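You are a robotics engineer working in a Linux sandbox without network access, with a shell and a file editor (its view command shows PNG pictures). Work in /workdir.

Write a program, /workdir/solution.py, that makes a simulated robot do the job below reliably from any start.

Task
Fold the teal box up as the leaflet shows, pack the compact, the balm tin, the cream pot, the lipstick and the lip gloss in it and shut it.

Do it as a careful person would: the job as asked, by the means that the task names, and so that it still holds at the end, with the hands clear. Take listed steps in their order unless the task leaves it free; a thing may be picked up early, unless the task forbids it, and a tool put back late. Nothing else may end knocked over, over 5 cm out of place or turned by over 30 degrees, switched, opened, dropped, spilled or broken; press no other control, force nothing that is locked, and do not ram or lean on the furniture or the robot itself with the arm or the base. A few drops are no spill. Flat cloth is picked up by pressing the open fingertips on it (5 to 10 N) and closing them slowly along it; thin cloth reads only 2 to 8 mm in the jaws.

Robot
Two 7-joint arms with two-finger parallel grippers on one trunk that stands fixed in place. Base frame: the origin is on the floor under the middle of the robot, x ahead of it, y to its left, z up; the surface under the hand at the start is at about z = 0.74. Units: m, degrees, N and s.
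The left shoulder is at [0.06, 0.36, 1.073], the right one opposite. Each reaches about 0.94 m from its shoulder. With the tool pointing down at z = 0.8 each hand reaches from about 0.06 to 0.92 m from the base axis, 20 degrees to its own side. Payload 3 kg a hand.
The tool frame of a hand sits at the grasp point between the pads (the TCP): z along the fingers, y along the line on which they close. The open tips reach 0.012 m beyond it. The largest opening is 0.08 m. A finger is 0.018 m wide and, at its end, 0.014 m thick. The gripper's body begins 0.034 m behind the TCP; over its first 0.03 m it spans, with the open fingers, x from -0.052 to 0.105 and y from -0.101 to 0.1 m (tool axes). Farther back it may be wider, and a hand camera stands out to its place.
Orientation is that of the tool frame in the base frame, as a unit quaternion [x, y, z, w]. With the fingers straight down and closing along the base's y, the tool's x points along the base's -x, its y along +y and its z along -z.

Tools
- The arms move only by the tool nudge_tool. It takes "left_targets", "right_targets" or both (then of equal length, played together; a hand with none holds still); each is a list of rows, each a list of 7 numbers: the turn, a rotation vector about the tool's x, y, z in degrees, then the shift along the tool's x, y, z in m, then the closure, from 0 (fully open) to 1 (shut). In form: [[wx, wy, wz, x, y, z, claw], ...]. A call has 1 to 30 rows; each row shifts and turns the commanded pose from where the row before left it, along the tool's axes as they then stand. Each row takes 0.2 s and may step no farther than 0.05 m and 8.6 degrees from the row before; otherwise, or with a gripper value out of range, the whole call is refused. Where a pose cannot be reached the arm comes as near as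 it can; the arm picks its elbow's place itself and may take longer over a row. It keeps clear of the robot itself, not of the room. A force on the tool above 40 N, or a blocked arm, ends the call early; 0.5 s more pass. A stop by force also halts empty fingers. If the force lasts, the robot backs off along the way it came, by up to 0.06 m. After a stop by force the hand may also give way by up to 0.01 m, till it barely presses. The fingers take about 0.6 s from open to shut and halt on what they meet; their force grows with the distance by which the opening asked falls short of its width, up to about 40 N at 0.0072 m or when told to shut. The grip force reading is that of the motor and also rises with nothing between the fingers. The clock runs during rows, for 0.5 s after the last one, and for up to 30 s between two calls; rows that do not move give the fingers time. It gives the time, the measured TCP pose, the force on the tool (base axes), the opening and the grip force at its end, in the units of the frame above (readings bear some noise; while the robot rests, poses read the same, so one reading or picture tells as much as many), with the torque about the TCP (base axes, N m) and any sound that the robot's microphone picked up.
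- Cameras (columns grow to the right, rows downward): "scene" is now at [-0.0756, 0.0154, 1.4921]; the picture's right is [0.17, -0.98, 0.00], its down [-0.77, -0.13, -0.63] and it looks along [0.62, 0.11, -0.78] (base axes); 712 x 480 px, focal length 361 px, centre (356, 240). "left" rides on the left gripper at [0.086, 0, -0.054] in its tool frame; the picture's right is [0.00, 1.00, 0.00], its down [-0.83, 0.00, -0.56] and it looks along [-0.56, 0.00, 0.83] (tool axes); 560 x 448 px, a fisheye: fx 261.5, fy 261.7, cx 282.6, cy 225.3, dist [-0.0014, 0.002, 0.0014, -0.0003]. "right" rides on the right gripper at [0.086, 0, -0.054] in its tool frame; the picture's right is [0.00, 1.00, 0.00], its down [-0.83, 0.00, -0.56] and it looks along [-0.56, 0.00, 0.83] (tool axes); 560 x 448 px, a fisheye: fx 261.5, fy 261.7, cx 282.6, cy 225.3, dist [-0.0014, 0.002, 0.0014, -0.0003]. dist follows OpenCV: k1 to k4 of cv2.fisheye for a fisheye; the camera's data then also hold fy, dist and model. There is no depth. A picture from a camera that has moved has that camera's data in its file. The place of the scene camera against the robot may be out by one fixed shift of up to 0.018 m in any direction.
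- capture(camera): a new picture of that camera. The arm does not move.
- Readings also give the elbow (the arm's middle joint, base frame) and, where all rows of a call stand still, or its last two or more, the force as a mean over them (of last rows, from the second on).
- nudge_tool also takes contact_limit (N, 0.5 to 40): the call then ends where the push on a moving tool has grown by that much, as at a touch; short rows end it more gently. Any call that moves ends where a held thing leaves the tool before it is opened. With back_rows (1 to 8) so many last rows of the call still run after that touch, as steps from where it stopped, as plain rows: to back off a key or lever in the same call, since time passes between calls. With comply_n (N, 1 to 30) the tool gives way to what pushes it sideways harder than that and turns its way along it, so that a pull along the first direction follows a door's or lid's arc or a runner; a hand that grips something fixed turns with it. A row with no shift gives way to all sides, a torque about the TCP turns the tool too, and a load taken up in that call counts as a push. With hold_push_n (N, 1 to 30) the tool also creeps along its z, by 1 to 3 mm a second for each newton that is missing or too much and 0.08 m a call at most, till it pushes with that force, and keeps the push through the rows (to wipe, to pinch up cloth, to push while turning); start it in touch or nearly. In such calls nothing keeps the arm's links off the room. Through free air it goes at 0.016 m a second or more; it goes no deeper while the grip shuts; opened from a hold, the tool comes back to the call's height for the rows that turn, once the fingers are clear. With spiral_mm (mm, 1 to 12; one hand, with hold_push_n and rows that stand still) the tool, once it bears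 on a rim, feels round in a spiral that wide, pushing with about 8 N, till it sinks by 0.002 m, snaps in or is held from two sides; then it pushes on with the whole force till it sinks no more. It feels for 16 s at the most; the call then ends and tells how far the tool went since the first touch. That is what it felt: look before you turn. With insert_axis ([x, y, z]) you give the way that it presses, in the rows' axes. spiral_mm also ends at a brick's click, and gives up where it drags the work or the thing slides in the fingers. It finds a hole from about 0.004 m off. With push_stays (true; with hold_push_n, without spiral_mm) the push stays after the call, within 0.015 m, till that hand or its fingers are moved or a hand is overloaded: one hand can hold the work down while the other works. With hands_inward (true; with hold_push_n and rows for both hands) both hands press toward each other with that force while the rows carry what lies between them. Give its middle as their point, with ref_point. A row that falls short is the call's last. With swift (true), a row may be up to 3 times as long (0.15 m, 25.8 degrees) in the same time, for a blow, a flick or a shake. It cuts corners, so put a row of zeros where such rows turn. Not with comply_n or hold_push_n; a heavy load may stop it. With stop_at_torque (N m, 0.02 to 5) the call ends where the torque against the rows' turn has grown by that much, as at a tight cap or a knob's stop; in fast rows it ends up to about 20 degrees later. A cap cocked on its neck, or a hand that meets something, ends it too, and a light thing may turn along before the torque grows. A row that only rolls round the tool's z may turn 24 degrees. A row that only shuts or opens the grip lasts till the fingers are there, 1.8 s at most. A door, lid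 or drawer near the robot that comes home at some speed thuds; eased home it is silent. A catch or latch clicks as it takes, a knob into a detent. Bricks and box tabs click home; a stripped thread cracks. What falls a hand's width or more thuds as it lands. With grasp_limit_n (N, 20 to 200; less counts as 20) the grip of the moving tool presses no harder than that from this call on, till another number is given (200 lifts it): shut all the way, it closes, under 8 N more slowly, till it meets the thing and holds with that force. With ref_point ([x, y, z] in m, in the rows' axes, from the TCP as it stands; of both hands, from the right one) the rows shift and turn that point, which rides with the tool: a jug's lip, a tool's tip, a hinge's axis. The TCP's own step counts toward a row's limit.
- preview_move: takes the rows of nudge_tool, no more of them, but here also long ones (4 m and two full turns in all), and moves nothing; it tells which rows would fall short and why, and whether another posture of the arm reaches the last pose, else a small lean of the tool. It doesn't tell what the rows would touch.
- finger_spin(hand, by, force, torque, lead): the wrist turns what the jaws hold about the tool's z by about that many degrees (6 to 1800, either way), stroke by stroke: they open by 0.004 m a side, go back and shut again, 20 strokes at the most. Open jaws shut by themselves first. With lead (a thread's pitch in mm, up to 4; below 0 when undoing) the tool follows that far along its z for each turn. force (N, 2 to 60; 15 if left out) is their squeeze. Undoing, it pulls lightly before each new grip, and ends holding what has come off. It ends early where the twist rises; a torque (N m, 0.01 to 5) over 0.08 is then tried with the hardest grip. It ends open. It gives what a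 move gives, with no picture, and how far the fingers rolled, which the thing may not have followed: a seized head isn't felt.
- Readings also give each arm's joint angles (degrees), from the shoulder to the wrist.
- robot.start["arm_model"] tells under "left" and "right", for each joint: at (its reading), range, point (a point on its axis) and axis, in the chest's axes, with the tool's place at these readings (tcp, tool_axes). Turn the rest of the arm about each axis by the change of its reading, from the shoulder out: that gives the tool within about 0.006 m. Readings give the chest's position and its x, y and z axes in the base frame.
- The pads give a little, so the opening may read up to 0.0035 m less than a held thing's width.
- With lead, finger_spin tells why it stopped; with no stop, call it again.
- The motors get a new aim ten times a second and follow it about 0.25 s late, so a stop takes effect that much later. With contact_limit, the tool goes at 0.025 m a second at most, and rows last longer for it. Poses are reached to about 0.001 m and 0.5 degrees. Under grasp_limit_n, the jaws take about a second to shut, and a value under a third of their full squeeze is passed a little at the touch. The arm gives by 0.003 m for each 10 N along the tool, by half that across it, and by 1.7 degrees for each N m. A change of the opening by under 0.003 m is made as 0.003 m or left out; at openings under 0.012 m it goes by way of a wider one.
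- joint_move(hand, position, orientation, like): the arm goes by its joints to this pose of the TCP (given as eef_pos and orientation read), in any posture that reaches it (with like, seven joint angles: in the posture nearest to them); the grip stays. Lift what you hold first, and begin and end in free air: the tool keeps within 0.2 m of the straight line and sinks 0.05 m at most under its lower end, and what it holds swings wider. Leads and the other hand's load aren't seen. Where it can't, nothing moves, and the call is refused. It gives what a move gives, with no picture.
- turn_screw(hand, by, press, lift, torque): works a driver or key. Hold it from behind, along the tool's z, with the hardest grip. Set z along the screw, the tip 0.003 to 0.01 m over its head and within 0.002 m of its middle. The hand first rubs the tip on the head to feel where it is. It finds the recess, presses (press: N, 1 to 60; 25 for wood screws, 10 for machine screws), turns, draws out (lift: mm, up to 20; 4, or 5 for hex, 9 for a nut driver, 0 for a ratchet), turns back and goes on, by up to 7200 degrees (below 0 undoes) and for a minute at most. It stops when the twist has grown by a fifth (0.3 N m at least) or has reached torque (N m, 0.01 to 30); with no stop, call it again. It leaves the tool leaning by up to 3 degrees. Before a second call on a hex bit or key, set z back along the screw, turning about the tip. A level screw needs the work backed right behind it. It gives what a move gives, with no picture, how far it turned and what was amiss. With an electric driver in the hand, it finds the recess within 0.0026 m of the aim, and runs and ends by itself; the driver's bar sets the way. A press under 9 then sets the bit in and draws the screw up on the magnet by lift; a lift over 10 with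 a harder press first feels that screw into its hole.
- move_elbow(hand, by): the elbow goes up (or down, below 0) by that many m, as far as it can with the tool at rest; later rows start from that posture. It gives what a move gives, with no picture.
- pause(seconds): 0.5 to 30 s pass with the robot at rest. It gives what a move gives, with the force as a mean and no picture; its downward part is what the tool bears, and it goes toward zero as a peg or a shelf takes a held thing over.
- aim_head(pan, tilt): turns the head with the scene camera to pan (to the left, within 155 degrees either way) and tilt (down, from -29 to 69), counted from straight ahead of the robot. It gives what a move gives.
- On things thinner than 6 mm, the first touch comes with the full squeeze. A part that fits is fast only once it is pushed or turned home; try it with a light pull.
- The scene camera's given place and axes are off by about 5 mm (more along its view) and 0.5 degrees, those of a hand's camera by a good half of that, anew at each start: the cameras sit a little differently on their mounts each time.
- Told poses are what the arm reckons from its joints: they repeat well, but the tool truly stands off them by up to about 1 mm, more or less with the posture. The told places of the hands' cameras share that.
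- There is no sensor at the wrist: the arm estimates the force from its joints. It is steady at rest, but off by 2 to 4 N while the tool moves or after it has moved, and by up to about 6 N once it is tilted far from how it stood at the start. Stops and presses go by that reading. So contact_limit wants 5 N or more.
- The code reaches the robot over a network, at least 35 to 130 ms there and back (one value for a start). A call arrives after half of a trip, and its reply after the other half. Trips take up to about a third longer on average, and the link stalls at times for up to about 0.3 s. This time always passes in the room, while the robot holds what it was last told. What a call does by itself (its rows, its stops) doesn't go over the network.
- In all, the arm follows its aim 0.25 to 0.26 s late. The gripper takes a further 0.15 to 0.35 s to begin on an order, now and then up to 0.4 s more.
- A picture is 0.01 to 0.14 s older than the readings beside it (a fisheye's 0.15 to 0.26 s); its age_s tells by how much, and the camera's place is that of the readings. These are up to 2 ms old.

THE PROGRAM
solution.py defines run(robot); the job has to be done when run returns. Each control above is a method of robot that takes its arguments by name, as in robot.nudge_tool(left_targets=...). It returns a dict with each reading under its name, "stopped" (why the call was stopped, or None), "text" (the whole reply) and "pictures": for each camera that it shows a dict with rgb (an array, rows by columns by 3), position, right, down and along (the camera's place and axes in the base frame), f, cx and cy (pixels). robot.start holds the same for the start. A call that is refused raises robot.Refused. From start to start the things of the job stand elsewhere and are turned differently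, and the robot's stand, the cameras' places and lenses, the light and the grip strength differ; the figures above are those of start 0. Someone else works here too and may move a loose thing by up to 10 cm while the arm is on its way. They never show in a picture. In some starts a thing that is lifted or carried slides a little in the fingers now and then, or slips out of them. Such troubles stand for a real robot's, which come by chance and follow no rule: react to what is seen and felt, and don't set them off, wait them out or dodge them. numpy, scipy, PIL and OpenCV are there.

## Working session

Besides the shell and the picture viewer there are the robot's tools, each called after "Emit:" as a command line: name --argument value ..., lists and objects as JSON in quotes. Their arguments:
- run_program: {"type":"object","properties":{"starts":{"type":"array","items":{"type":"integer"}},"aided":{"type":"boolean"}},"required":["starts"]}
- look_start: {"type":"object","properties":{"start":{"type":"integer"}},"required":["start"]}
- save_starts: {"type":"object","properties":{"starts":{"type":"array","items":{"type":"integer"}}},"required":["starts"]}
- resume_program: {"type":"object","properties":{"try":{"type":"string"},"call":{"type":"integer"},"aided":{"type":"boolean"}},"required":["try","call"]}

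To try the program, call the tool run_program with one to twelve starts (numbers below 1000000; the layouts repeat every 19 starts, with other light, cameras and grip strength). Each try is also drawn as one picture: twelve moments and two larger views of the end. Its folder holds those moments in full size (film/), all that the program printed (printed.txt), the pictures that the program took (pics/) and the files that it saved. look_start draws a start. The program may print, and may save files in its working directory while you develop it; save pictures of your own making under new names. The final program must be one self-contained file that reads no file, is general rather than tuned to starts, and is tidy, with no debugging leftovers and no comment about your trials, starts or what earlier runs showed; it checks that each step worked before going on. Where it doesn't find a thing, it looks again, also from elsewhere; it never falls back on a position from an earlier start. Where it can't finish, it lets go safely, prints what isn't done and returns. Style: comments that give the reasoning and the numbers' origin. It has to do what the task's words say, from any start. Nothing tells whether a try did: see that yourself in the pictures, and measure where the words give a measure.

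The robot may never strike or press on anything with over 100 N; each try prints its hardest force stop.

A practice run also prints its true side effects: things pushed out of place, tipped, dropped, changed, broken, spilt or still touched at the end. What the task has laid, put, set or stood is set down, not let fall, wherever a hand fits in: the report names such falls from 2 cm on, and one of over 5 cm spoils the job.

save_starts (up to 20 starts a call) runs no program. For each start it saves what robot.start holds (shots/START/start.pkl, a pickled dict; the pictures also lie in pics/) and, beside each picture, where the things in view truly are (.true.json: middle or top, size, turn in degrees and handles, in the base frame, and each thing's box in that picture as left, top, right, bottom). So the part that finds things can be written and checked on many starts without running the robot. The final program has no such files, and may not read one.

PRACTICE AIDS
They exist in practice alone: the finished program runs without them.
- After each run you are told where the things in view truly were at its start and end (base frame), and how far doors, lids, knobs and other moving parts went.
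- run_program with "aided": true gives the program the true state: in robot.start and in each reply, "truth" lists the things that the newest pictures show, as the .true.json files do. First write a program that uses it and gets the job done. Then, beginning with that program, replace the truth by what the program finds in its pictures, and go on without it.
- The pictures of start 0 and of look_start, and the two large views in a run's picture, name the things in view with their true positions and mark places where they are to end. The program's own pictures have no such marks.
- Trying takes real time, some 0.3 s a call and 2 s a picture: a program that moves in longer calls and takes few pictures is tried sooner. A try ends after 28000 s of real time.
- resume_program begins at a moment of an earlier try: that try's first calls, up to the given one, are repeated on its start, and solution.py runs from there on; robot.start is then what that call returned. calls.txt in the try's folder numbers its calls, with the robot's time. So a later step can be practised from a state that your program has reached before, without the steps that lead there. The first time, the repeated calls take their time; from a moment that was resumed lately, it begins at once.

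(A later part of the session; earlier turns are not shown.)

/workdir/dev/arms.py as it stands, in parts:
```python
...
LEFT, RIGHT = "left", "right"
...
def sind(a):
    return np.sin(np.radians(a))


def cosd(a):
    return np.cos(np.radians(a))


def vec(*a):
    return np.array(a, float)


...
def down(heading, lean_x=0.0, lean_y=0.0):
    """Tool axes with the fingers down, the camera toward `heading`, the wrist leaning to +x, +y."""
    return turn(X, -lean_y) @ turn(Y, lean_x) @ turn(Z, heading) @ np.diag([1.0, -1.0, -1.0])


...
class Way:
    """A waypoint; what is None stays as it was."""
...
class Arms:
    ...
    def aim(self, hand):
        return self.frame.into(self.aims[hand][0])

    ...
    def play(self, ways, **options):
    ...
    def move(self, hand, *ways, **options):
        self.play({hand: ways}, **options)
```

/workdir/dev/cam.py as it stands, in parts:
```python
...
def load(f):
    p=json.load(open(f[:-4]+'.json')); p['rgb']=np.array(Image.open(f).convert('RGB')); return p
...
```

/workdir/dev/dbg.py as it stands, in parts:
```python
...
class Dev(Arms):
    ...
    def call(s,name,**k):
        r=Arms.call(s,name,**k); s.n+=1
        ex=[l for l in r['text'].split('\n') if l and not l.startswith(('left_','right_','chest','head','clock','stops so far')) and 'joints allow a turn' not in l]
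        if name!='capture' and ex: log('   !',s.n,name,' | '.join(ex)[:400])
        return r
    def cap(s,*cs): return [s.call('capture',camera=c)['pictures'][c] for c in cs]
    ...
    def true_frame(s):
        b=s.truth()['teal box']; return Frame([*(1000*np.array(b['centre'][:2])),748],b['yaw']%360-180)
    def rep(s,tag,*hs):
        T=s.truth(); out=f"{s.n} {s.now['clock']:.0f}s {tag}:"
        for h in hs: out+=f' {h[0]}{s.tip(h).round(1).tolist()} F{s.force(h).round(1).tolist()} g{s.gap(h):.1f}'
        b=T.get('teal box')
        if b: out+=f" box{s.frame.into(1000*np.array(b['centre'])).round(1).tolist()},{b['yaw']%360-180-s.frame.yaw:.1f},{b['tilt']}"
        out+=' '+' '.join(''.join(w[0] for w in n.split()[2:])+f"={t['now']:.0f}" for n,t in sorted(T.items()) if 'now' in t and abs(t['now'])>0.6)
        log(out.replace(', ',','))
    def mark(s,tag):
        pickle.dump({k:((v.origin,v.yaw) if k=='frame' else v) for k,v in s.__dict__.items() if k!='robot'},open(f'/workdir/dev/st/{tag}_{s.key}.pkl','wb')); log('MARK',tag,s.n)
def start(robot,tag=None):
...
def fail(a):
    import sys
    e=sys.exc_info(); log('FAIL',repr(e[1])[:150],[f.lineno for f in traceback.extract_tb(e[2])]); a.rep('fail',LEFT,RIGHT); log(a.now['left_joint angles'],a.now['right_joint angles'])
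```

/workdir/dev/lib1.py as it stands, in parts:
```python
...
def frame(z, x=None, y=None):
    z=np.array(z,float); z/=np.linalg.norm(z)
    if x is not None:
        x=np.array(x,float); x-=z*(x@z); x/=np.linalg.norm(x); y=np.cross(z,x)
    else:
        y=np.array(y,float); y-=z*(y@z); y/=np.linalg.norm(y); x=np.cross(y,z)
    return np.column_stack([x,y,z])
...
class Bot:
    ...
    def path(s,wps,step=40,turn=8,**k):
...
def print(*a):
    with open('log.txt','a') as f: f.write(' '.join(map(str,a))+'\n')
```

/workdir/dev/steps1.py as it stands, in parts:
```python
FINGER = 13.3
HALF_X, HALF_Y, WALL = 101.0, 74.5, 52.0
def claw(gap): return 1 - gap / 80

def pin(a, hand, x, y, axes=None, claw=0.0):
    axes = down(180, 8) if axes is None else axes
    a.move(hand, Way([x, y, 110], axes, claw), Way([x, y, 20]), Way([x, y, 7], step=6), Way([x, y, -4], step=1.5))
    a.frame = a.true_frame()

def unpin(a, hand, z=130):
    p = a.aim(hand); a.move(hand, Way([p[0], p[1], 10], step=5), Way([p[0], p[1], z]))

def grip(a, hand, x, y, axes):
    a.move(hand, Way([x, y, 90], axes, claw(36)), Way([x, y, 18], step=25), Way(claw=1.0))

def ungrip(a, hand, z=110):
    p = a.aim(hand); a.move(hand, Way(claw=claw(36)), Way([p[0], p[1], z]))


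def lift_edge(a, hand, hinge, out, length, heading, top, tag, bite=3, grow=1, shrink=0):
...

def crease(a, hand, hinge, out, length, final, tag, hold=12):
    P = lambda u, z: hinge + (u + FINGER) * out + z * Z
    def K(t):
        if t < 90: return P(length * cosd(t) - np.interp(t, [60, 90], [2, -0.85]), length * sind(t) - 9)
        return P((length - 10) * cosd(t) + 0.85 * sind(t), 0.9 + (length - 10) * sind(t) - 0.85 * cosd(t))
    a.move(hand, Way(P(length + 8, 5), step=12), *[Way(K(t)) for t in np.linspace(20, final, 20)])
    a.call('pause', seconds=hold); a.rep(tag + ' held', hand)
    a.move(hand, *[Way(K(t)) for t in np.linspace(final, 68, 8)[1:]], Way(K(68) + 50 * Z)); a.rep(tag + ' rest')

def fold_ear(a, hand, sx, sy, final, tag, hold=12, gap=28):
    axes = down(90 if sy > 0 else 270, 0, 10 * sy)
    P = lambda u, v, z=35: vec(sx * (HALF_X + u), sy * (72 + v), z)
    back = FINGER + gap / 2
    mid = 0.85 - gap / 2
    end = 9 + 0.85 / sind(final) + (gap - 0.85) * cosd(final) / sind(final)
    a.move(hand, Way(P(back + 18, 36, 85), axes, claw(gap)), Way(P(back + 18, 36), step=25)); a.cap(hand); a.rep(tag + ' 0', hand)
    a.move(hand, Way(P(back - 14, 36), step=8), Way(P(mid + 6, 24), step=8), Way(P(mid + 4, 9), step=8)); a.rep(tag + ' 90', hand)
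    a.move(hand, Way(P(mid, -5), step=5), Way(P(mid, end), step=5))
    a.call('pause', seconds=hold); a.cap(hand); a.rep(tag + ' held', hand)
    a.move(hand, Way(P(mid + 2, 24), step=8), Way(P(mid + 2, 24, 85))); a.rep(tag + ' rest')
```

```bash
cd /workdir
python3 - <<'E'
s=open('dev/steps1.py').read()
s=s[:s.index('def fold_ear')]+'''
def fold_ear(a, hand, sx, sy, final, tag, hold=12, r=34):
    spin = sx * sy
    K = lambda t, z=35: (vec(sx * (HALF_X - r * sind(t)), sy * (72 + r * cosd(t)), z), down(180 + spin * (t - 90)))
    a.move(hand, Way(a.aim(hand) * [1, 1, 0] + 85 * Z), Way(None, down(180)), Way(*K(0, 85), claw(36)), Way(*K(0), step=25), Way(claw=1.0)); a.cap(hand); a.rep(tag + ' 0', hand)
    a.move(hand, *[Way(*K(t)) for t in np.linspace(0, 80, 11)[1:]]); a.rep(tag + ' 80', hand)
    a.move(hand, *[Way(*K(t)) for t in np.linspace(80, final, 9)[1:]])
    a.call('pause', seconds=hold); a.rep(tag + ' held', hand)
    a.move(hand, *[Way(*K(t)) for t in np.linspace(final, 84, 9)[1:]], Way(claw=claw(20)), Way(*K(84, 85))); a.rep(tag + ' rest')
    a.frame = a.true_frame()

def shift(a, hand, sx, dx, dy, y=0):
    grip(a, hand, sx * HALF_X, y, down(90 if hand == LEFT else 270))
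    a.move(hand, Way(a.aim(hand) + [dx, dy, 0.5], step=8)); a.rep('drag', hand)
    ungrip(a, hand); a.frame = a.true_frame()
'''
open('dev/steps1.py','w').write(s)
E
cat > dev/x.py <<'E'

def run(robot):
    a = start(robot)
    try:
        a.frame = a.true_frame()
        a.play({LEFT: [Way([-60, 260, 220], down(90))], RIGHT: [Way([30, -112, 150], down(180, 8))]})
        pin(a, RIGHT, 30, -112)
        lift_edge(a, LEFT, vec(-HALF_X, 50, 0), -X, WALL, 90, 70, 'near')
        crease(a, LEFT, vec(-HALF_X, 50, 0), -X, WALL, 150, 'near')
        unpin(a, RIGHT); a.move(RIGHT, Way([100, -200, 160], down(270)))
        shift(a, LEFT, -1, -58, -30)
        pin(a, LEFT, -30, 112)
        lift_edge(a, RIGHT, vec(HALF_X, -50, 0), X, WALL, 270, 70, 'far')
        crease(a, RIGHT, vec(HALF_X, -50, 0), X, WALL, 150, 'far')
        unpin(a, LEFT); a.move(LEFT, Way([0, 170, 130], down(90, 0, 10), 1.0))
        if a.frame.origin[0] < 462: shift(a, RIGHT, 1, 465 - a.frame.origin[0], 0)
        pin(a, LEFT, 0, 165, down(90, 0, 10), 1.0); a.mark('sides')
        fold_ear(a, RIGHT, 1, -1, 142, 'far back')
        fold_ear(a, RIGHT, -1, -1, 142, 'near back')
        unpin(a, LEFT); a.move(RIGHT, Way([0, -200, 130], down(270, 0, -10), 1.0))
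        pin(a, RIGHT, 0, -200, down(270, 0, -10), 1.0)
        fold_ear(a, LEFT, 1, 1, 142, 'far front')
        fold_ear(a, LEFT, -1, 1, 142, 'near front')
        a.move(LEFT, Way([-30, 200, 130], down(180)))
        unpin(a, RIGHT); grip(a, RIGHT, HALF_X, -35, down(270, 0, -10)); a.frame = a.true_frame(); a.rep('grip', RIGHT)
        a.cap('scene'); a.move(LEFT, Way()); a.rep('all'); a.mark('ears')
    except Exception: fail(a)
E
cat dev/arms.py dev/dbg.py dev/steps1.py dev/x.py > solution.py
```

```text
(no output)
```

Emit:
run_program --starts '[2,6]' --aided true

```text
start 2: the program ran to its end; ended at 87 s after 27 calls; force stops 0; side effects: none; picture: runs/021_start2/film.png
truly, at the start (base frame, m): teal box middle [0.438, -0.194, 0.749], turned -180.0 degrees; compact middle [0.607, 0.061, 0.756], turned -42.0 degrees; teal box inside top [0.438, -0.195, 0.75], turned -180.0 degrees; balm tin middle [0.588, 0.212, 0.757], turned -53.0 degrees; cream pot middle [0.34, 0.065, 0.76], turned 15.0 degrees; lipstick middle [0.398, 0.132, 0.758], turned 103.0 degrees; lip gloss middle [0.261, 0.067, 0.757], turned 90.0 degrees; teal box left side middle [0.565, -0.194, 0.749], turned to 0.0 degrees (shut 90.0, open 0.0); teal box left back ear middle [0.565, -0.294, 0.749], turned to 0.0 degrees (shut 90.0, open 0.0); flat box leaflet middle [0.802, -0.098, 0.873], turned -82.0 degrees; teal box left front ear middle [0.565, -0.092, 0.749], turned to -0.0 degrees (shut 90.0, open 0.0); teal box left lid wing middle [0.556, -0.395, 0.749], turned to 0.0 degrees (shut 90.0, open 0.0); teal box back wall middle [0.438, -0.295, 0.749], turned to -0.0 degrees (shut 90.0, open 0.0); kit board middle [0.43, -0.205, 0.744], turned -90.0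 degrees; teal box front wall middle [0.438, -0.093, 0.749], turned to -0.0 degrees (shut 90.0, open 0.0); teal box wall top middle [0.438, -0.065, 0.749], turned to 0.0 degrees (shut 90.0, open 0.0)
truly, at the end (base frame, m): teal box middle [0.381, -0.224, 0.749], turned 180.0 degrees; compact middle [0.608, 0.061, 0.756], turned -42.0 degrees; teal box inside top [0.381, -0.225, 0.75], turned 180.0 degrees; balm tin middle [0.588, 0.212, 0.757], turned -53.0 degrees; cream pot middle [0.34, 0.065, 0.76], turned 15.0 degrees; lipstick middle [0.398, 0.132, 0.758], turned 103.0 degrees; lip gloss middle [0.261, 0.067, 0.757], turned 90.0 degrees; teal box left back ear middle [0.488, -0.323, 0.775], turned to -11.8 degrees (shut 90.0, open 0.0); teal box left side middle [0.483, -0.224, 0.775], turned to 88.3 degrees (shut 90.0, open 0.0); teal box right front ear middle [0.274, -0.122, 0.775], turned to -9.9 degrees (shut 90.0, open 0.0); teal box front wall middle [0.381, -0.123, 0.749], turned to 0.0 degrees (shut 90.0, open 0.0); teal box wall top middle [0.381, -0.094, 0.749], turned to -0.1 degrees (shut 90.0, open 0.0); teal box inner wall middle [0.381, -0.067, 0.749], turned to 0.1 degrees (shut 90.0, open 0.0); kit board middle [0.43, -0.205, 0.744], turned -90.0 degrees; teal box right side middle [0.279, -0.223, 0.775], turned to 87.6 degrees (shut 90.0, open 0.0); teal box left front ear middle [0.489, -0.123, 0.775], turned to -11.8 degrees (shut 90.0, open 0.0)
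truly, parts that move: teal box left side turns from 90 (shut) to 0 (open) degrees: 0 at the start, 0 to 148.3 on the way, 88.3 at the end; teal box left back ear turns from 90 (shut) to 0 (open) degrees: 0 at the start, -26.1 to 0.1 on the way, -11.8 at the end; teal box left front ear turns from 90 (shut) to 0 (open) degrees: -0 at the start, -26.1 to -0 on the way, -11.8 at the end; teal box left lid wing turns from 90 (shut) to 0 (open) degrees: 0 at the start, 0 to 0 on the way, 0 at the end; teal box back wall turns from 90 (shut) to 0 (open) degrees: -0 at the start, -0 to -0 on the way, 0 at the end; teal box front wall turns from 90 (shut) to 0 (open) degrees: -0 at the start, -0 to -0 on the way, 0 at the end; teal box wall top turns from 90 (shut) to 0 (open) degrees: 0 at the start, -0.1 to 0 on the way, -0.1 at the end; teal box lid turns from 90 (shut) to 0 (open) degrees: 0 at the start, 0 to 0 on the way, -0 at the end

start 6: the program ran to its end; ended at 86 s after 27 calls; force stops 0; side effects: none; picture: runs/021_start6/film.png
truly, at the start (base frame, m): teal box middle [0.638, -0.144, 0.749], turned -180.0 degrees; compact middle [0.734, 0.107, 0.757], turned -66.0 degrees; teal box inside top [0.638, -0.145, 0.75], turned -180.0 degrees; balm tin middle [0.85, 0.175, 0.749], turned -155.0 degrees; cream pot middle [0.644, 0.188, 0.76], turned -36.0 degrees; lipstick middle [0.771, 0.266, 0.758], turned 73.0 degrees; lip gloss middle [0.509, 0.221, 0.757], turned 168.0 degrees; kit board middle [0.63, -0.155, 0.744], turned -90.0 degrees; teal box back wall middle [0.638, -0.244, 0.749], turned to -0.0 degrees (shut 90.0, open 0.0); teal box left side middle [0.765, -0.144, 0.749], turned to 0.0 degrees (shut 90.0, open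 0.0); teal box front wall middle [0.638, -0.043, 0.749], turned to -0.0 degrees (shut 90.0, open 0.0); teal box wall top middle [0.638, -0.014, 0.749], turned to -0.0 degrees (shut 90.0, open 0.0); teal box left back ear middle [0.765, -0.243, 0.749], turned to 0.0 degrees (shut 90.0, open 0.0); teal box right side middle [0.511, -0.144, 0.749], turned to 0.0 degrees (shut 90.0, open 0.0); teal box left front ear middle [0.765, -0.042, 0.749], turned to -0.0 degrees (shut 90.0, open 0.0); teal box inner wall middle [0.638, 0.013, 0.749], turned to -0.0 degrees (shut 90.0, open 0.0)
truly, at the end (base frame, m): teal box middle [0.582, -0.173, 0.749], turned 179.0 degrees; compact middle [0.734, 0.107, 0.757], turned -66.0 degrees; teal box inside top [0.582, -0.174, 0.75], turned 179.0 degrees; balm tin middle [0.85, 0.175, 0.749], turned -155.0 degrees; cream pot middle [0.644, 0.188, 0.76], turned -36.0 degrees; lipstick middle [0.771, 0.266, 0.758], turned 73.0 degrees; lip gloss middle [0.509, 0.221, 0.757], turned 168.0 degrees; teal box left back ear middle [0.687, -0.274, 0.775], turned to -10.4 degrees (shut 90.0, open 0.0); teal box left side middle [0.684, -0.175, 0.775], turned to 87.8 degrees (shut 90.0, open 0.0); teal box right front ear middle [0.476, -0.07, 0.775], turned to -12.6 degrees (shut 90.0, open 0.0); teal box front wall middle [0.584, -0.072, 0.749], turned to 0.0 degrees (shut 90.0, open 0.0); teal box wall top middle [0.584, -0.044, 0.749], turned to -0.1 degrees (shut 90.0, open 0.0); teal box inner wall middle [0.585, -0.016, 0.749], turned to 0.1 degrees (shut 90.0, open 0.0); kit board middle [0.63, -0.155, 0.744], turned -90.0 degrees; teal box left front ear middle [0.691, -0.074, 0.775], turned to -10.4 degrees (shut 90.0, open 0.0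); teal box back wall middle [0.58, -0.273, 0.749], turned to -0.0 degrees (shut 90.0, open 0.0)
truly, parts that move: teal box back wall turns from 90 (shut) to 0 (open) degrees: -0 at the start, -0.1 to 0.1 on the way, -0 at the end; teal box left side turns from 90 (shut) to 0 (open) degrees: 0 at the start, 0 to 147.6 on the way, 87.8 at the end; teal box front wall turns from 90 (shut) to 0 (open) degrees: -0 at the start, -0 to -0 on the way, 0 at the end; teal box wall top turns from 90 (shut) to 0 (open) degrees: -0 at the start, -0.1 to -0 on the way, -0.1 at the end; teal box left back ear turns from 90 (shut) to 0 (open) degrees: 0 at the start, -24.1 to 0.8 on the way, -10.4 at the end; teal box right side turns from 90 (shut) to 0 (open) degrees: 0 at the start, 0 to 148.8 on the way, 88.5 at the end; teal box left front ear turns from 90 (shut) to 0 (open) degrees: -0 at the start, -24.1 to -0 on the way, -10.4 at the end; teal box inner wall turns from 90 (shut) to 0 (open) degrees: -0 at the start, -0 to 0.1 on the way, 0.1 at the end
```

```bash
cd /workdir; for f in runs/021*/log.txt; do echo $f; sed -n '/far rest/,$p' $f; grep -A3 FAIL $f; done
```

```text
runs/021_start2/log.txt
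26 85s far rest: box[0.0,-1.0,1.0],0.0,0 lbe=-12 lfe=-12 ls=88 rfe=-10 rs=88
   ! 27 nudge_tool left hand out of reach, approached as far as the arm can: row 6 (row 6: the arm would meet the other arm; short by 0.014 m and 0.0 degrees)
FAIL Halted('out of reach') [232, 172, 123, 120]
27 87s fail: l[-29.6,112.0,116.2] F[-0.7,-0.2,0.5] g79.9 r[132.1,-49.8,88.8] F[1.1,-0.7,0.1] g0.0 box[0.0,-1.0,1.0],0.0,0 lbe=-12 lfe=-12 ls=88 rfe=-10 rs=88
[48.8, 19.7, 8.0, 123.0, 5.8, 41.9, 52.2] [8.2, 9.7, 2.5, 146.9, -2.5, 20.6, -77.2]
FAIL Halted('out of reach') [232, 172, 123, 120]
27 87s fail: l[-29.6,112.0,116.2] F[-0.7,-0.2,0.5] g79.9 r[132.1,-49.8,88.8] F[1.1,-0.7,0.1] g0.0 box[0.0,-1.0,1.0],0.0,0 lbe=-12 lfe=-12 ls=88 rfe=-10 rs=88
[48.8, 19.7, 8.0, 123.0, 5.8, 41.9, 52.2] [8.2, 9.7, 2.5, 146.9, -2.5, 20.6, -77.2]
runs/021_start6/log.txt
26 84s far rest: box[0.0,0.0,1.0],0.0,0 lbe=-10 lfe=-10 ls=88 rfe=-13 rs=88
   ! 27 nudge_tool left hand out of reach, approached as far as the arm can: row 6 (row 6: the arm would meet the other arm; short by 0.004 m and 0.0 degrees)
FAIL Halted('out of reach') [232, 172, 123, 120]
27 86s fail: l[-28.4,113.2,126.5] F[1.0,-0.4,1.3] g80.1 r[132.2,-50.2,88.9] F[-0.5,1.8,-0.4] g0.0 box[0.0,0.0,1.0],0.0,0 lbe=-10 lfe=-10 ls=88 rfe=-13
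[36.7, 33.2, 2.7, 98.0, 4.1, 55.1, 35.6] [-1.2, 36.5, 14.1, 102.3, -14.1, 40.0, -68.5]
FAIL Halted('out of reach') [232, 172, 123, 120]
27 86s fail: l[-28.4,113.2,126.5] F[1.0,-0.4,1.3] g80.1 r[132.2,-50.2,88.9] F[-0.5,1.8,-0.4] g0.0 box[0.0,0.0,1.0],0.0,0 lbe=-10 lfe=-10 ls=88 rfe=-13
[36.7, 33.2, 2.7, 98.0, 4.1, 55.1, 35.6] [-1.2, 36.5, 14.1, 102.3, -14.1, 40.0, -68.5]
```

```bash
cd /workdir; cat > dev/kin.py <<'E'
import numpy as np, pickle, sys
sys.path.insert(0,'/workdir/dev')
from arms import *
from scipy.optimize import least_squares
AM=pickle.load(open('/workdir/shots/0/start.pkl','rb'))['arm_model']
def fk(h,q):
    m=AM[h]; M=np.eye(3); t=np.array([0,0,1.073]); pts=[]; axs=[]
    for a,p,d in zip(m['axis'],m['point'],np.array(q)-m['at']):
        a=np.array(a)/np.linalg.norm(a); Rj=cv2.Rodrigues(a*np.radians(d))[0]; p=np.array(p)
        pts.append(t+M@p); axs.append(M@a); t=t+M@(p-Rj@p); M=M@Rj
    T=M@np.array(m['tool_axes']).T
    return 1000*(t+M@np.array(m['tcp']))+12*T[:,2],T,1000*np.array(pts),np.array(axs)
def ik(h,tip,M,mg=1):
    m=AM[h]; lo,hi=np.array(m['range']).T; best=None
    for d7 in (0,-100,100):
        q0=np.array([20,20,5,120,0,40,d7],float)
        def f(q):
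            a,B,_,_=fk(h,q); return np.r_[a-tip,(B-M).ravel()*200,(q[2]-10)*0.005]
        r=least_squares(f,q0,bounds=(lo+mg,hi-mg),max_nfev=40); e=np.linalg.norm(r.fun[:-1])
        if best is None or e<best[0]: best=(e,r.x)
        if e<0.5: break
    return best
def spheres(h,q):
    tip,T,P,A=fk(h,q); S=[]
    inward=np.sign(fk(h,AM[h]['at'])[3][5][1])*(1 if h==RIGHT else -1)*A[5]
    w=P[5]; f=A[4]*np.sign(A[4]@(w-P[3]))
    for s,b,r in ((30,0,50),(82,0,50),(0,220,55),(52,180,40),(80,140,30),(85,110,30),(90,80,30),(95,50,30),(-9,0,50)): S.append((w+s*inward-b*f,r,'link5'))
    for k in np.linspace(0,1,5): S.append((P[1]+(P[3]-P[1])*k,75,'upper'))
    for z in (760,850,950): S.append((np.r_[P[1][:2],z],85,'base'))
    zz=-(w-tip)@T[:,2]
    for z in (zz+35,zz,zz-35,zz-70): S.append((tip-z*T[:,2],46,'link6'))
    for y in np.linspace(-81,81,9):
        for z in (66,83,100): S.append((tip+T@vec(0,y,-z),22,'hand'))
    for z in (70,84): S.append((tip+T@vec(-38,0,-z),19,'block'))
    for x,z,r in ((92,77,20),(65,90,12),(45,98,12)): S.append((tip+T@vec(x,0,-z),r,'cam'))
    for z,r in ((10,12),(32,22)): S.append((tip-z*T[:,2],r,'finger'))
    return S
def clear(ql,qr):
    a,b=spheres(LEFT,ql),spheres(RIGHT,qr)
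    D=np.linalg.norm(np.array([s[0] for s in a])[:,None]-np.array([s[0] for s in b]),axis=2)-np.array([s[1] for s in a])[:,None]-np.array([s[1] for s in b])
    i,j=np.unravel_index(D.argmin(),D.shape); return int(D.min()),a[i][2],b[j][2]
BOXES=[(400,-224),(465,-274),(465,-74),(540,-274),(580,-174),(560,-74)]
def check(tag,l,r,boxes=BOXES):
    out=[]
    for b in boxes:
        o=vec(*b,748); el,ql=ik(LEFT,o+l[0],l[1]); er,qr=ik(RIGHT,o+r[0],r[1]); c=clear(ql,qr)
        out.append(f"{c[0]}:{c[1]}/{c[2]}"+(f" L!{el:.0f}" if el>1 else '')+(f" R!{er:.0f}" if er>1 else '')+(f" q3={qr[2]:.0f}" if abs(qr[2]-10)>10 else ''))
    print(tag,' | '.join(out))
if __name__=='__main__':
    print(AM[RIGHT]['range'],AM[LEFT]['range'])
    print(clear([48.8, 19.7, 8.0, 123.0, 5.8, 41.9, 52.2],[8.2, 9.7, 2.5, 146.9, -2.5, 20.6, -77.2]),clear([36.7, 33.2, 2.7, 98.0, 4.1, 55.1, 35.6],[-1.2, 36.5, 14.1, 102.3, -14.1, 40.0, -68.5]),clear([31.5, 47.5, 20.9, 107.3, -6.8, 12.9, -38.0],[3.8, 18.3, 5.3, 147.4, 29.0, 14.3, -19.0]))
    check('near lift',((-165,50,0),down(90,3)),((30,-112,0),down(180,8)))
    check('near hi',((-135,50,90),down(90,3)),((30,-112,0),down(180,8)))
    check('near held',((-79,50,24),down(90,3)),((30,-112,0),down(180,8)))
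    check('far held',((-30,112,0),down(180,8)),((79,-50,24),down(270,-3)))
    check('far held2',((-30,112,0),down(180,0)),((79,-50,24),down(270,-3,-12)))
    check('roll',((-30,60,20),down(180)),((101,-35,18),down(270,0,-10)))
    check('roll',((-30,60,20),down(180)),((101,-45,18),down(270,0,-20)))
E
python3 dev/kin.py
```

```text
[[-164.0, 164.0], [-99.0, 99.0], [-164.0, 164.0], [6.0, 174.0], [-164.0, 164.0], [-33.0, 179.0], [-209.0, 119.0]] [[-164.0, 164.0], [-99.0, 99.0], [-164.0, 164.0], [6.0, 174.0], [-164.0, 164.0], [-33.0, 179.0], [-209.0, 119.0]]
(8, 'link6', 'link5') (16, 'hand', 'link5') (7, 'block', 'hand')
near lift 53:link6/link5 | 53:link6/link5 | 59:link6/link5 | 50:link6/link5 | 49:link6/link5 | 57:link6/link5
near hi 25:hand/link5 | 25:hand/link5 | 42:link6/link5 | 23:link6/link5 | 27:link6/link5 | 39:link6/link5
near held -2:link6/link5 | -2:link6/link5 | 19:link6/link5 | -2:link6/link5 | 1:link6/link5 | 15:link6/link5
far held 37:hand/hand | 26:link6/link5 | 37:hand/hand | 22:link6/link5 | 34:link5/link5 | 31:link5/link5
far held2 47:link6/link5 q3=34 | 26:link6/link5 q3=28 | 53:hand/hand q3=22 | 38:link6/link5 q3=29 | 53:hand/hand q3=29 | 53:hand/hand q3=23
roll -11:link6/link5 q3=31 | -21:link6/link5 q3=29 | 1:link6/link5 q3=20 | -24:link6/link5 q3=23 | -11:link6/link5 q3=24 | -2:link6/link5
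roll 13:link6/link5 q3=42 | 12:link6/link5 q3=36 | 23:link6/link5 q3=30 | 13:link6/link5 q3=33 | 22:link6/link5 q3=33 | 24:hand/hand q3=26
```

```bash
cd /workdir; python3 - <<'E'
s=open('dev/steps1.py').read()
s=s.replace("def grip(a, hand, x, y, axes):","def grip(a, hand, x, y, axes, z=18):").replace("Way([x, y, 18], step=25)","Way([x, y, z], step=25)")
s=s.replace("def crease(a, hand, hinge, out, length, final, tag, hold=12):","def crease(a, hand, hinge, out, length, final, tag, axes=None, hold=12):").replace("Way(P(length + 8, 5), step=12)","Way(P(length + 8, 8), axes, step=12)")
open('dev/steps1.py','w').write(s)
s=open('dev/x.py').read()
s=s.replace("150, 'near')","150, 'near', down(90, 3, 12))").replace("150, 'far')","150, 'far', down(270, -3, -12)); a.move(RIGHT, Way([100, -200, 130], down(270)))")
s=s.replace("Way([30, -112, 150], down(180, 8))","Way([65, -112, 150], down(270, 0, -20))").replace("pin(a, RIGHT, 30, -112)","pin(a, RIGHT, 65, -50, down(270, 0, -20), 1.0)").replace("pin(a, LEFT, -30, 112)","pin(a, LEFT, -30, 112, down(180, 3))")
s=s.replace("grip(a, RIGHT, HALF_X, -35, down(270, 0, -10))","grip(a, RIGHT, HALF_X, -40, down(270, 0, -22), 28)")
s=s.replace("unpin(a, LEFT); a.move(RIGHT, Way([0, -200, 130], down(270, 0, -10), 1.0))","a.move(RIGHT, Way([0, -200, 130]), Way(None, down(270, 0, -10), 1.0)); unpin(a, LEFT)")
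open('dev/x.py','w').write(s)
E
cat dev/arms.py dev/dbg.py dev/steps1.py dev/x.py > solution.py
```

```text
(no output)
```

Emit:
run_program --starts '[2,6]' --aided true

```text
start 2: the program ran to its end; ended at 226 s after 65 calls; force stops 0; side effects: flat box left side is still touched; picture: runs/022_start2/film.png
truly, at the start (base frame, m): teal box middle [0.438, -0.194, 0.749], turned -180.0 degrees; compact middle [0.607, 0.061, 0.756], turned -42.0 degrees; teal box inside top [0.438, -0.195, 0.75], turned -180.0 degrees; balm tin middle [0.588, 0.212, 0.757], turned -53.0 degrees; cream pot middle [0.34, 0.065, 0.76], turned 15.0 degrees; lipstick middle [0.398, 0.132, 0.758], turned 103.0 degrees; lip gloss middle [0.261, 0.067, 0.757], turned 90.0 degrees; teal box left side middle [0.565, -0.194, 0.749], turned to 0.0 degrees (shut 90.0, open 0.0); teal box left back ear middle [0.565, -0.294, 0.749], turned to 0.0 degrees (shut 90.0, open 0.0); flat box leaflet middle [0.802, -0.098, 0.873], turned -82.0 degrees; teal box left front ear middle [0.565, -0.092, 0.749], turned to -0.0 degrees (shut 90.0, open 0.0); teal box left lid wing middle [0.556, -0.395, 0.749], turned to 0.0 degrees (shut 90.0, open 0.0); teal box back wall middle [0.438, -0.295, 0.749], turned to -0.0 degrees (shut 90.0, open 0.0); kit board middle [0.43, -0.205, 0.744], turned -90.0 degrees; teal box front wall middle [0.438, -0.093, 0.749], turned to -0.0 degrees (shut 90.0, open 0.0); teal box wall top middle [0.438, -0.065, 0.749], turned to 0.0 degrees (shut 90.0, open 0.0)
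truly, at the end (base frame, m): teal box middle [0.466, -0.225, 0.749], turned -180.0 degrees; compact middle [0.609, 0.061, 0.756], turned -41.0 degrees; teal box inside top [0.466, -0.227, 0.75], turned -180.0 degrees; balm tin middle [0.589, 0.211, 0.757], turned -53.0 degrees; cream pot middle [0.341, 0.064, 0.76], turned 15.0 degrees; lipstick middle [0.399, 0.131, 0.758], turned 103.0 degrees; lip gloss middle [0.262, 0.066, 0.757], turned 90.0 degrees; teal box left back ear middle [0.539, -0.3, 0.775], turned to 84.6 degrees (shut 90.0, open 0.0); teal box left side middle [0.567, -0.225, 0.775], turned to 89.8 degrees (shut 90.0, open 0.0); teal box back wall middle [0.466, -0.326, 0.749], turned to -0.1 degrees (shut 90.0, open 0.0); teal box left front ear middle [0.537, -0.15, 0.775], turned to 84.3 degrees (shut 90.0, open 0.0); teal box inner wall middle [0.465, -0.068, 0.749], turned to 0.1 degrees (shut 90.0, open 0.0); kit board middle [0.431, -0.206, 0.744], turned -90.0 degrees; teal box wall top middle [0.465, -0.096, 0.749], turned to -0.0 degrees (shut 90.0, open 0.0); teal box left lid wing middle [0.583, -0.427, 0.749], turned to 0.2 degrees (shut 90.0, open 0.0); teal box right front ear middle [0.393, -0.15, 0.775], turned to 84.0 degrees (shut 90.0, open 0.0)
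truly, parts that move: teal box left side turns from 90 (shut) to 0 (open) degrees: 0 at the start, 0 to 148.9 on the way, 89.8 at the end; teal box left back ear turns from 90 (shut) to 0 (open) degrees: 0 at the start, -27.7 to 142.3 on the way, 84.6 at the end; teal box left front ear turns from 90 (shut) to 0 (open) degrees: -0 at the start, -27.7 to 142.4 on the way, 84.3 at the end; teal box left lid wing turns from 90 (shut) to 0 (open) degrees: 0 at the start, 0 to 0.2 on the way, 0.2 at the end; teal box back wall turns from 90 (shut) to 0 (open) degrees: -0 at the start, -0.5 to 0.2 on the way, -0.1 at the end; teal box front wall turns from 90 (shut) to 0 (open) degrees: -0 at the start, -0.6 to 0.2 on the way, 0.2 at the end; teal box wall top turns from 90 (shut) to 0 (open) degrees: 0 at the start, -0.1 to 0.3 on the way, -0 at the end; teal box lid turns from 90 (shut) to 0 (open) degrees: 0 at the start, -0.2 to 0.1 on the way, 0 at the end

start 6: the program ran to its end; ended at 217 s after 62 calls; force stops 0; side effects: flat box left side is still touched; picture: runs/022_start6/film.png
truly, at the start (base frame, m): teal box middle [0.638, -0.144, 0.749], turned -180.0 degrees; compact middle [0.734, 0.107, 0.757], turned -66.0 degrees; teal box inside top [0.638, -0.145, 0.75], turned -180.0 degrees; balm tin middle [0.85, 0.175, 0.749], turned -155.0 degrees; cream pot middle [0.644, 0.188, 0.76], turned -36.0 degrees; lipstick middle [0.771, 0.266, 0.758], turned 73.0 degrees; lip gloss middle [0.509, 0.221, 0.757], turned 168.0 degrees; kit board middle [0.63, -0.155, 0.744], turned -90.0 degrees; teal box back wall middle [0.638, -0.244, 0.749], turned to -0.0 degrees (shut 90.0, open 0.0); teal box left side middle [0.765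, -0.144, 0.749], turned to 0.0 degrees (shut 90.0, open 0.0); teal box front wall middle [0.638, -0.043, 0.749], turned to -0.0 degrees (shut 90.0, open 0.0); teal box wall top middle [0.638, -0.014, 0.749], turned to -0.0 degrees (shut 90.0, open 0.0); teal box left back ear middle [0.765, -0.243, 0.749], turned to 0.0 degrees (shut 90.0, open 0.0); teal box right side middle [0.511, -0.144, 0.749], turned to 0.0 degrees (shut 90.0, open 0.0); teal box left front ear middle [0.765, -0.042, 0.749], turned to -0.0 degrees (shut 90.0, open 0.0); teal box inner wall middle [0.638, 0.013, 0.749], turned to -0.0 degrees (shut 90.0, open 0.0)
truly, at the end (base frame, m): teal box middle [0.583, -0.174, 0.749], turned 179.0 degrees; compact middle [0.735, 0.107, 0.757], turned -66.0 degrees; teal box inside top [0.583, -0.176, 0.75], turned 179.0 degrees; balm tin middle [0.85, 0.175, 0.749], turned -155.0 degrees; cream pot middle [0.645, 0.188, 0.76], turned -36.0 degrees; lipstick middle [0.772, 0.266, 0.758], turned 73.0 degrees; lip gloss middle [0.51, 0.221, 0.757], turned 168.0 degrees; teal box left back ear middle [0.655, -0.251, 0.775], turned to 83.9 degrees (shut 90.0, open 0.0); teal box left side middle [0.684, -0.176, 0.775], turned to 89.8 degrees (shut 90.0, open 0.0); kit board middle [0.631, -0.155, 0.744], turned -90.0 degrees; teal box back wall middle [0.581, -0.275, 0.749], turned to -0.2 degrees (shut 90.0, open 0.0); teal box left front ear middle [0.656, -0.1, 0.775], turned to 83.6 degrees (shut 90.0, open 0.0); teal box inner wall middle [0.586, -0.017, 0.749], turned to 0.2 degrees (shut 90.0, open 0.0); teal box wall top middle [0.585, -0.045, 0.749], turned to 0.0 degrees (shut 90.0, open 0.0); teal box left lid wing middle [0.697, -0.378,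 0.749], turned to 0.1 degrees (shut 90.0, open 0.0); teal box front wall middle [0.585, -0.074, 0.749], turned to 0.2 degrees (shut 90.0, open 0.0)
truly, parts that move: teal box back wall turns from 90 (shut) to 0 (open) degrees: -0 at the start, -0.5 to 0.2 on the way, -0.2 at the end; teal box left side turns from 90 (shut) to 0 (open) degrees: 0 at the start, 0 to 148.3 on the way, 89.8 at the end; teal box front wall turns from 90 (shut) to 0 (open) degrees: -0 at the start, -1 to 0.2 on the way, 0.2 at the end; teal box wall top turns from 90 (shut) to 0 (open) degrees: -0 at the start, -0.1 to 0.4 on the way, 0 at the end; teal box left back ear turns from 90 (shut) to 0 (open) degrees: 0 at the start, -25.9 to 142.2 on the way, 83.9 at the end; teal box right side turns from 90 (shut) to 0 (open) degrees: 0 at the start, 0 to 149.9 on the way, 89.9 at the end; teal box left front ear turns from 90 (shut) to 0 (open) degrees: -0 at the start, -26 to 142 on the way, 83.6 at the end; teal box inner wall turns from 90 (shut) to 0 (open) degrees: -0 at the start, -0 to 0.6 on the way, 0.2 at the end
```

```bash
cd /workdir; for f in runs/022*/log.txt; do echo $f; head -3 $f; sed -n '/far rest/,$p' $f; done
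```

```text
runs/022_start2/log.txt
5 11s near 0: l[-165.3,49.8,0.7] F[-5.8,-0.1,1.1] g0.0 box[0.0,0.0,1.0],0.0,0 
6 14s near 30: l[-157.8,50.2,26.5] F[-6.7,2.2,0.3] g0.0 box[1.0,0.0,1.0],0.0,0 rs=30
7 16s near top: l[-129.0,50.1,50.4] F[-3.5,2.1,3.1] g0.0 box[1.0,0.0,1.0],0.0,0 rs=72
26 84s far rest: box[0.0,0.0,1.0],0.0,0 lbe=-13 lfe=-13 ls=89 rfe=-12 rs=88
31 96s drag: r[186.3,-0.0,18.0] F[0.3,0.6,-0.8] g1.8 box[85.0,0.0,1.0],0.0,0 lbe=-13 lfe=-13 ls=90 rfe=-12
MARK sides 33
35 108s far back 0: r[100.9,-105.9,35.2] F[0.9,-0.9,-0.4] g1.1 box[0.0,-1.0,1.0],0.0,0 lfe=-13 ls=90 rfe=-12
36 111s far back 80: r[67.8,-78.5,35.4] F[1.0,-3.6,0.8] g1.1 box[0.0,-1.0,1.0],0.0,0 lbe=81 lfe=-13 ls=90 rfe=-12
38 126s far back held: r[80.1,-47.0,35.4] F[1.0,-5.9,0.7] g1.1 box[0.0,-1.0,1.0],0.0,0 lbe=142 lfe=-13 ls=90 rfe=-12
39 129s far back rest: box[0.0,-1.0,1.0],0.0,0 lbe=85 lfe=-13 ls=89 rfe=-12
41 134s near back 0: r[-101.8,-106.1,34.7] F[0.5,-0.2,0.6] g1.1 box[0.0,0.0,1.0],0.0,0 lfe=-13 rfe=-12 rs=90
42 136s near back 80: r[-67.6,-77.8,35.2] F[0.8,-1.5,0.3] g1.1 box[0.0,0.0,1.0],0.0,0 lfe=-13 rbe=80 rfe=-12 rs=90
44 151s near back held: r[-80.1,-45.2,35.5] F[1.7,-0.3,-0.2] g1.1 box[0.0,0.0,2.0],0.0,0 lfe=-13 rbe=142 rfe=-12 rs=90
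45 155s near back rest: box[0.0,0.0,1.0],0.0,0 lfe=-13 rbe=84 rfe=-12 rs=89
50 170s far front 0: l[101.0,106.6,35.6] F[-1.1,0.2,-0.7] g1.1 box[0.0,0.0,1.0],0.0,0 ls=90
51 173s far front 80: l[67.6,78.3,35.7] F[0.0,2.6,2.3] g1.1 box[0.0,0.0,1.0],0.0,0 lfe=80 ls=90
53 188s far front held: l[80.4,45.4,35.6] F[-0.7,3.3,1.4] g1.1 box[0.0,0.0,1.0],0.0,0 lbe=85 lfe=142 ls=90
54 191s far front rest: box[0.0,0.0,1.0],0.0,0 lfe=84 ls=90
56 196s near front 0: l[-100.8,106.3,34.8] F[1.9,-0.3,0.4] g1.1 box[1.0,0.0,1.0],0.0,0 rs=89
57 199s near front 80: l[-67.3,78.2,34.8] F[0.7,2.6,1.1] g1.1 box[0.0,0.0,1.0],0.0,0 rfe=80 rs=90
59 214s near front held: l[-79.5,45.6,34.8] F[-0.6,3.0,0.0] g1.1 box[1.0,-1.0,1.0],0.0,0 rfe=142 rs=90
60 217s near front rest: box[1.0,-1.0,1.0],0.0,0 rfe=84 rs=89
63 224s grip: r[101.7,-40.1,27.7] F[0.8,0.4,-0.2] g1.8 box[0.0,0.0,1.0],0.0,0 lbe=85 lfe=84 ls=90 rfe=84
65 226s all: box[1.0,1.0,1.0],0.0,0 lbe=85 lfe=84 ls=90 rfe=84
MARK ears 65
runs/022_start6/log.txt
5 12s near 0: l[-165.1,51.2,1.0] F[-6.5,1.5,2.8] g0.0 box[1.0,1.0,1.0],0.0,0 
6 14s near 30: l[-157.4,52.3,25.2] F[-5.5,1.8,1.2] g0.0 box[2.0,1.0,1.0],0.0,0 rs=28
7 16s near top: l[-127.9,51.8,50.6] F[-3.9,3.5,6.3] g0.0 box[3.0,1.0,1.0],0.0,0 rs=72
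26 84s far rest: box[0.0,0.0,1.0],-1.0,0 lbe=-11 lfe=-11 ls=88 rfe=-13 rs=89
MARK sides 30
32 102s far back 0: r[101.2,-105.2,34.5] F[1.0,2.3,0.1] g1.0 box[0.0,0.0,1.0],0.0,0 lfe=-11 ls=90 rfe=-13
33 104s far back 80: r[67.4,-78.1,34.2] F[-2.0,1.3,0.3] g1.0 box[0.0,0.0,1.0],0.0,0 fw=-1 lbe=80 lfe=-11 ls=90 rfe=-13
35 119s far back held: r[80.1,-45.4,35.4] F[-0.5,0.1,0.7] g1.0 box[0.0,-1.0,2.0],0.0,0 fw=-1 lbe=142 lfe=-11 ls=90 rfe=-13
36 122s far back rest: box[0.0,-1.0,1.0],0.0,0 lbe=84 lfe=-11 ls=89 rfe=-13
38 127s near back 0: r[-100.8,-106.2,34.4] F[0.1,0.5,1.3] g1.0 box[0.0,0.0,1.0],0.0,0 lfe=-11 rfe=-13 rs=90
39 130s near back 80: r[-67.3,-78.1,34.7] F[-0.5,-0.2,0.9] g1.0 box[0.0,0.0,1.0],0.0,0 lfe=-11 rbe=80 rfe=-13 rs=90
41 145s near back held: r[-79.8,-44.7,35.0] F[0.9,0.2,-0.4] g1.0 box[0.0,0.0,2.0],0.0,0 fw=-1 lfe=-11 rbe=142 rfe=-13 rs=90
42 148s near back rest: box[0.0,0.0,1.0],0.0,0 lfe=-11 rbe=84 rfe=-13 rs=90
47 163s far front 0: l[101.3,105.8,34.9] F[0.3,-1.1,0.4] g1.0 box[0.0,0.0,1.0],0.0,0 ls=90
48 166s far front 80: l[67.7,77.6,34.8] F[-0.1,-1.0,0.5] g1.0 box[0.0,0.0,1.0],0.0,0 lfe=80 ls=90
50 181s far front held: l[80.4,44.9,34.8] F[1.5,2.1,1.2] g1.0 box[1.0,-1.0,1.0],0.0,0 lfe=142 ls=90
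51 184s far front rest: box[1.0,-1.0,1.0],0.0,0 lfe=84 ls=89
53 189s near front 0: l[-101.0,106.3,34.7] F[-0.1,-0.1,0.5] g1.0 box[0.0,0.0,1.0],0.0,0 rs=90
54 191s near front 80: l[-67.4,77.6,34.7] F[0.4,1.6,2.5] g1.0 box[0.0,0.0,1.0],0.0,0 rfe=80 rs=90
56 206s near front held: l[-79.9,45.1,34.9] F[1.3,1.7,3.1] g1.0 box[0.0,0.0,1.0],0.0,0 rbe=84 rfe=142 rs=90
57 210s near front rest: box[0.0,0.0,1.0],0.0,0 rfe=84 rs=90
60 216s grip: r[101.4,-41.3,27.3] F[0.1,0.6,2.2] g1.8 box[0.0,0.0,1.0],0.0,0 lbe=84 lfe=84 ls=90
62 217s all: box[0.0,0.0,1.0],0.0,0 lbe=84 lfe=84 ls=90
MARK ears 62
```

```bash
cd /workdir; cp dev/x.py dev/x_ears.py; cat > dev/x.py <<'E'

def run(robot):
    a = start(robot,'ears')
    try:
        x=-24; h=LEFT
        lift_edge(a, h, vec(x, 75, 0), Y, 107, 180, 66, 'front', bite=2.5, grow=1, shrink=4)
        gap=34; back=FINGER+gap/2
        P=lambda v,z: vec(x,75+v+back,z)
        a.move(h, Way(P(118,100),down(180),claw(gap)), Way(P(112,34),step=15)); a.cap(h); a.rep('start',h)
        for v,z in ((95,44),(85,55),(72,68),(58,78),(42,86),(25,90),(5,91),(-12,89),(-29,84),(-38,70),(-40,62),(-42,55)):
            a.move(h, Way(P(v,z),step=6)); a.rep(f'{v},{z}',h)
        a.cap(h,RIGHT,'scene'); a.move(h,Way()); a.mark('over')
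        for v,z in ((-43,48),(-44,40),(-44,30),(-44,20),(-44,12)):
            a.move(h, Way(P(v,z),step=3)); a.rep(f'{v},{z}',h)
        a.cap(h,RIGHT)
        for g in (26,18,13,0):
            a.move(h, Way([x,77-max(g,7)/2,12],None,claw(g),step=2),Way(),Way()); a.rep(f'gap {g}',h)
        a.cap(h,RIGHT)
        a.move(h, Way(claw=claw(30)),Way([x,72,100])); a.rep('free',h); a.cap(h,RIGHT)
    except Exception: fail(a)
E
cat dev/arms.py dev/dbg.py dev/steps1.py dev/x.py > solution.py
```

```text
(no output)
```

Emit:
resume_program --try "022_start2" --call 65 --aided true

```text
start 2: the program ran to its end; ended at 269 s after 40 calls; force stops 0; side effects: flat box left side is still touched; picture: runs/023_start2/film.png
truly, at the start (base frame, m): teal box middle [0.438, -0.194, 0.749], turned -180.0 degrees; compact middle [0.607, 0.061, 0.756], turned -42.0 degrees; teal box inside top [0.438, -0.195, 0.75], turned -180.0 degrees; balm tin middle [0.588, 0.212, 0.757], turned -53.0 degrees; cream pot middle [0.34, 0.065, 0.76], turned 15.0 degrees; lipstick middle [0.398, 0.132, 0.758], turned 103.0 degrees; lip gloss middle [0.261, 0.067, 0.757], turned 90.0 degrees; teal box left side middle [0.565, -0.194, 0.749], turned to 0.0 degrees (shut 90.0, open 0.0); teal box left back ear middle [0.565, -0.294, 0.749], turned to 0.0 degrees (shut 90.0, open 0.0); flat box leaflet middle [0.802, -0.098, 0.873], turned -82.0 degrees; teal box left front ear middle [0.565, -0.092, 0.749], turned to -0.0 degrees (shut 90.0, open 0.0); teal box left lid wing middle [0.556, -0.395, 0.749], turned to 0.0 degrees (shut 90.0, open 0.0); teal box back wall middle [0.438, -0.295, 0.749], turned to -0.0 degrees (shut 90.0, open 0.0); kit board middle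 [0.43, -0.205, 0.744], turned -90.0 degrees; teal box front wall middle [0.438, -0.093, 0.749], turned to -0.0 degrees (shut 90.0, open 0.0); teal box wall top middle [0.438, -0.065, 0.749], turned to 0.0 degrees (shut 90.0, open 0.0)
truly, at the end (base frame, m): teal box middle [0.466, -0.225, 0.749], turned -180.0 degrees; compact middle [0.61, 0.061, 0.756], turned -41.0 degrees; teal box inside top [0.466, -0.227, 0.75], turned -180.0 degrees; balm tin middle [0.589, 0.211, 0.757], turned -53.0 degrees; cream pot middle [0.341, 0.064, 0.76], turned 15.0 degrees; lipstick middle [0.399, 0.131, 0.758], turned 103.0 degrees; lip gloss middle [0.262, 0.066, 0.757], turned 90.0 degrees; teal box left back ear middle [0.539, -0.3, 0.775], turned to 84.5 degrees (shut 90.0, open 0.0); teal box left side middle [0.567, -0.225, 0.775], turned to 89.8 degrees (shut 90.0, open 0.0); teal box wall top middle [0.465, -0.153, 0.802], turned to 73.4 degrees (shut 90.0, open 0.0); teal box inner wall middle [0.465, -0.156, 0.777], turned to 105.3 degrees (shut 90.0, open 0.0); teal box front wall middle [0.465, -0.15, 0.775], turned to 89.6 degrees (shut 90.0, open 0.0); teal box right front ear middle [0.393, -0.153, 0.775], turned to 89.6 degrees (shut 90.0, open 0.0); teal box back wall middle [0.466, -0.326, 0.749], turned to -0.4 degrees (shut 90.0, open 0.0); kit board middle [0.431, -0.206, 0.744], turned -90.0 degrees; teal box right side middle [0.364, -0.225, 0.775], turned to 89.1 degrees (shut 90.0, open 0.0)
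truly, parts that move: teal box left side turns from 90 (shut) to 0 (open) degrees: 0 at the start, 0 to 148.9 on the way, 89.8 at the end; teal box left back ear turns from 90 (shut) to 0 (open) degrees: 0 at the start, -27.7 to 142.3 on the way, 84.5 at the end; teal box left front ear turns from 90 (shut) to 0 (open) degrees: -0 at the start, -27.7 to 142.4 on the way, 90 at the end; teal box left lid wing turns from 90 (shut) to 0 (open) degrees: 0 at the start, 0 to 0.2 on the way, 0.2 at the end; teal box back wall turns from 90 (shut) to 0 (open) degrees: -0 at the start, -0.5 to 0.2 on the way, -0.4 at the end; teal box front wall turns from 90 (shut) to 0 (open) degrees: -0 at the start, -0.6 to 90.6 on the way, 89.6 at the end; teal box wall top turns from 90 (shut) to 0 (open) degrees: 0 at the start, -0.1 to 102.5 on the way, 73.4 at the end; teal box lid turns from 90 (shut) to 0 (open) degrees: 0 at the start, -0.2 to 0.1 on the way, 0 at the end
```

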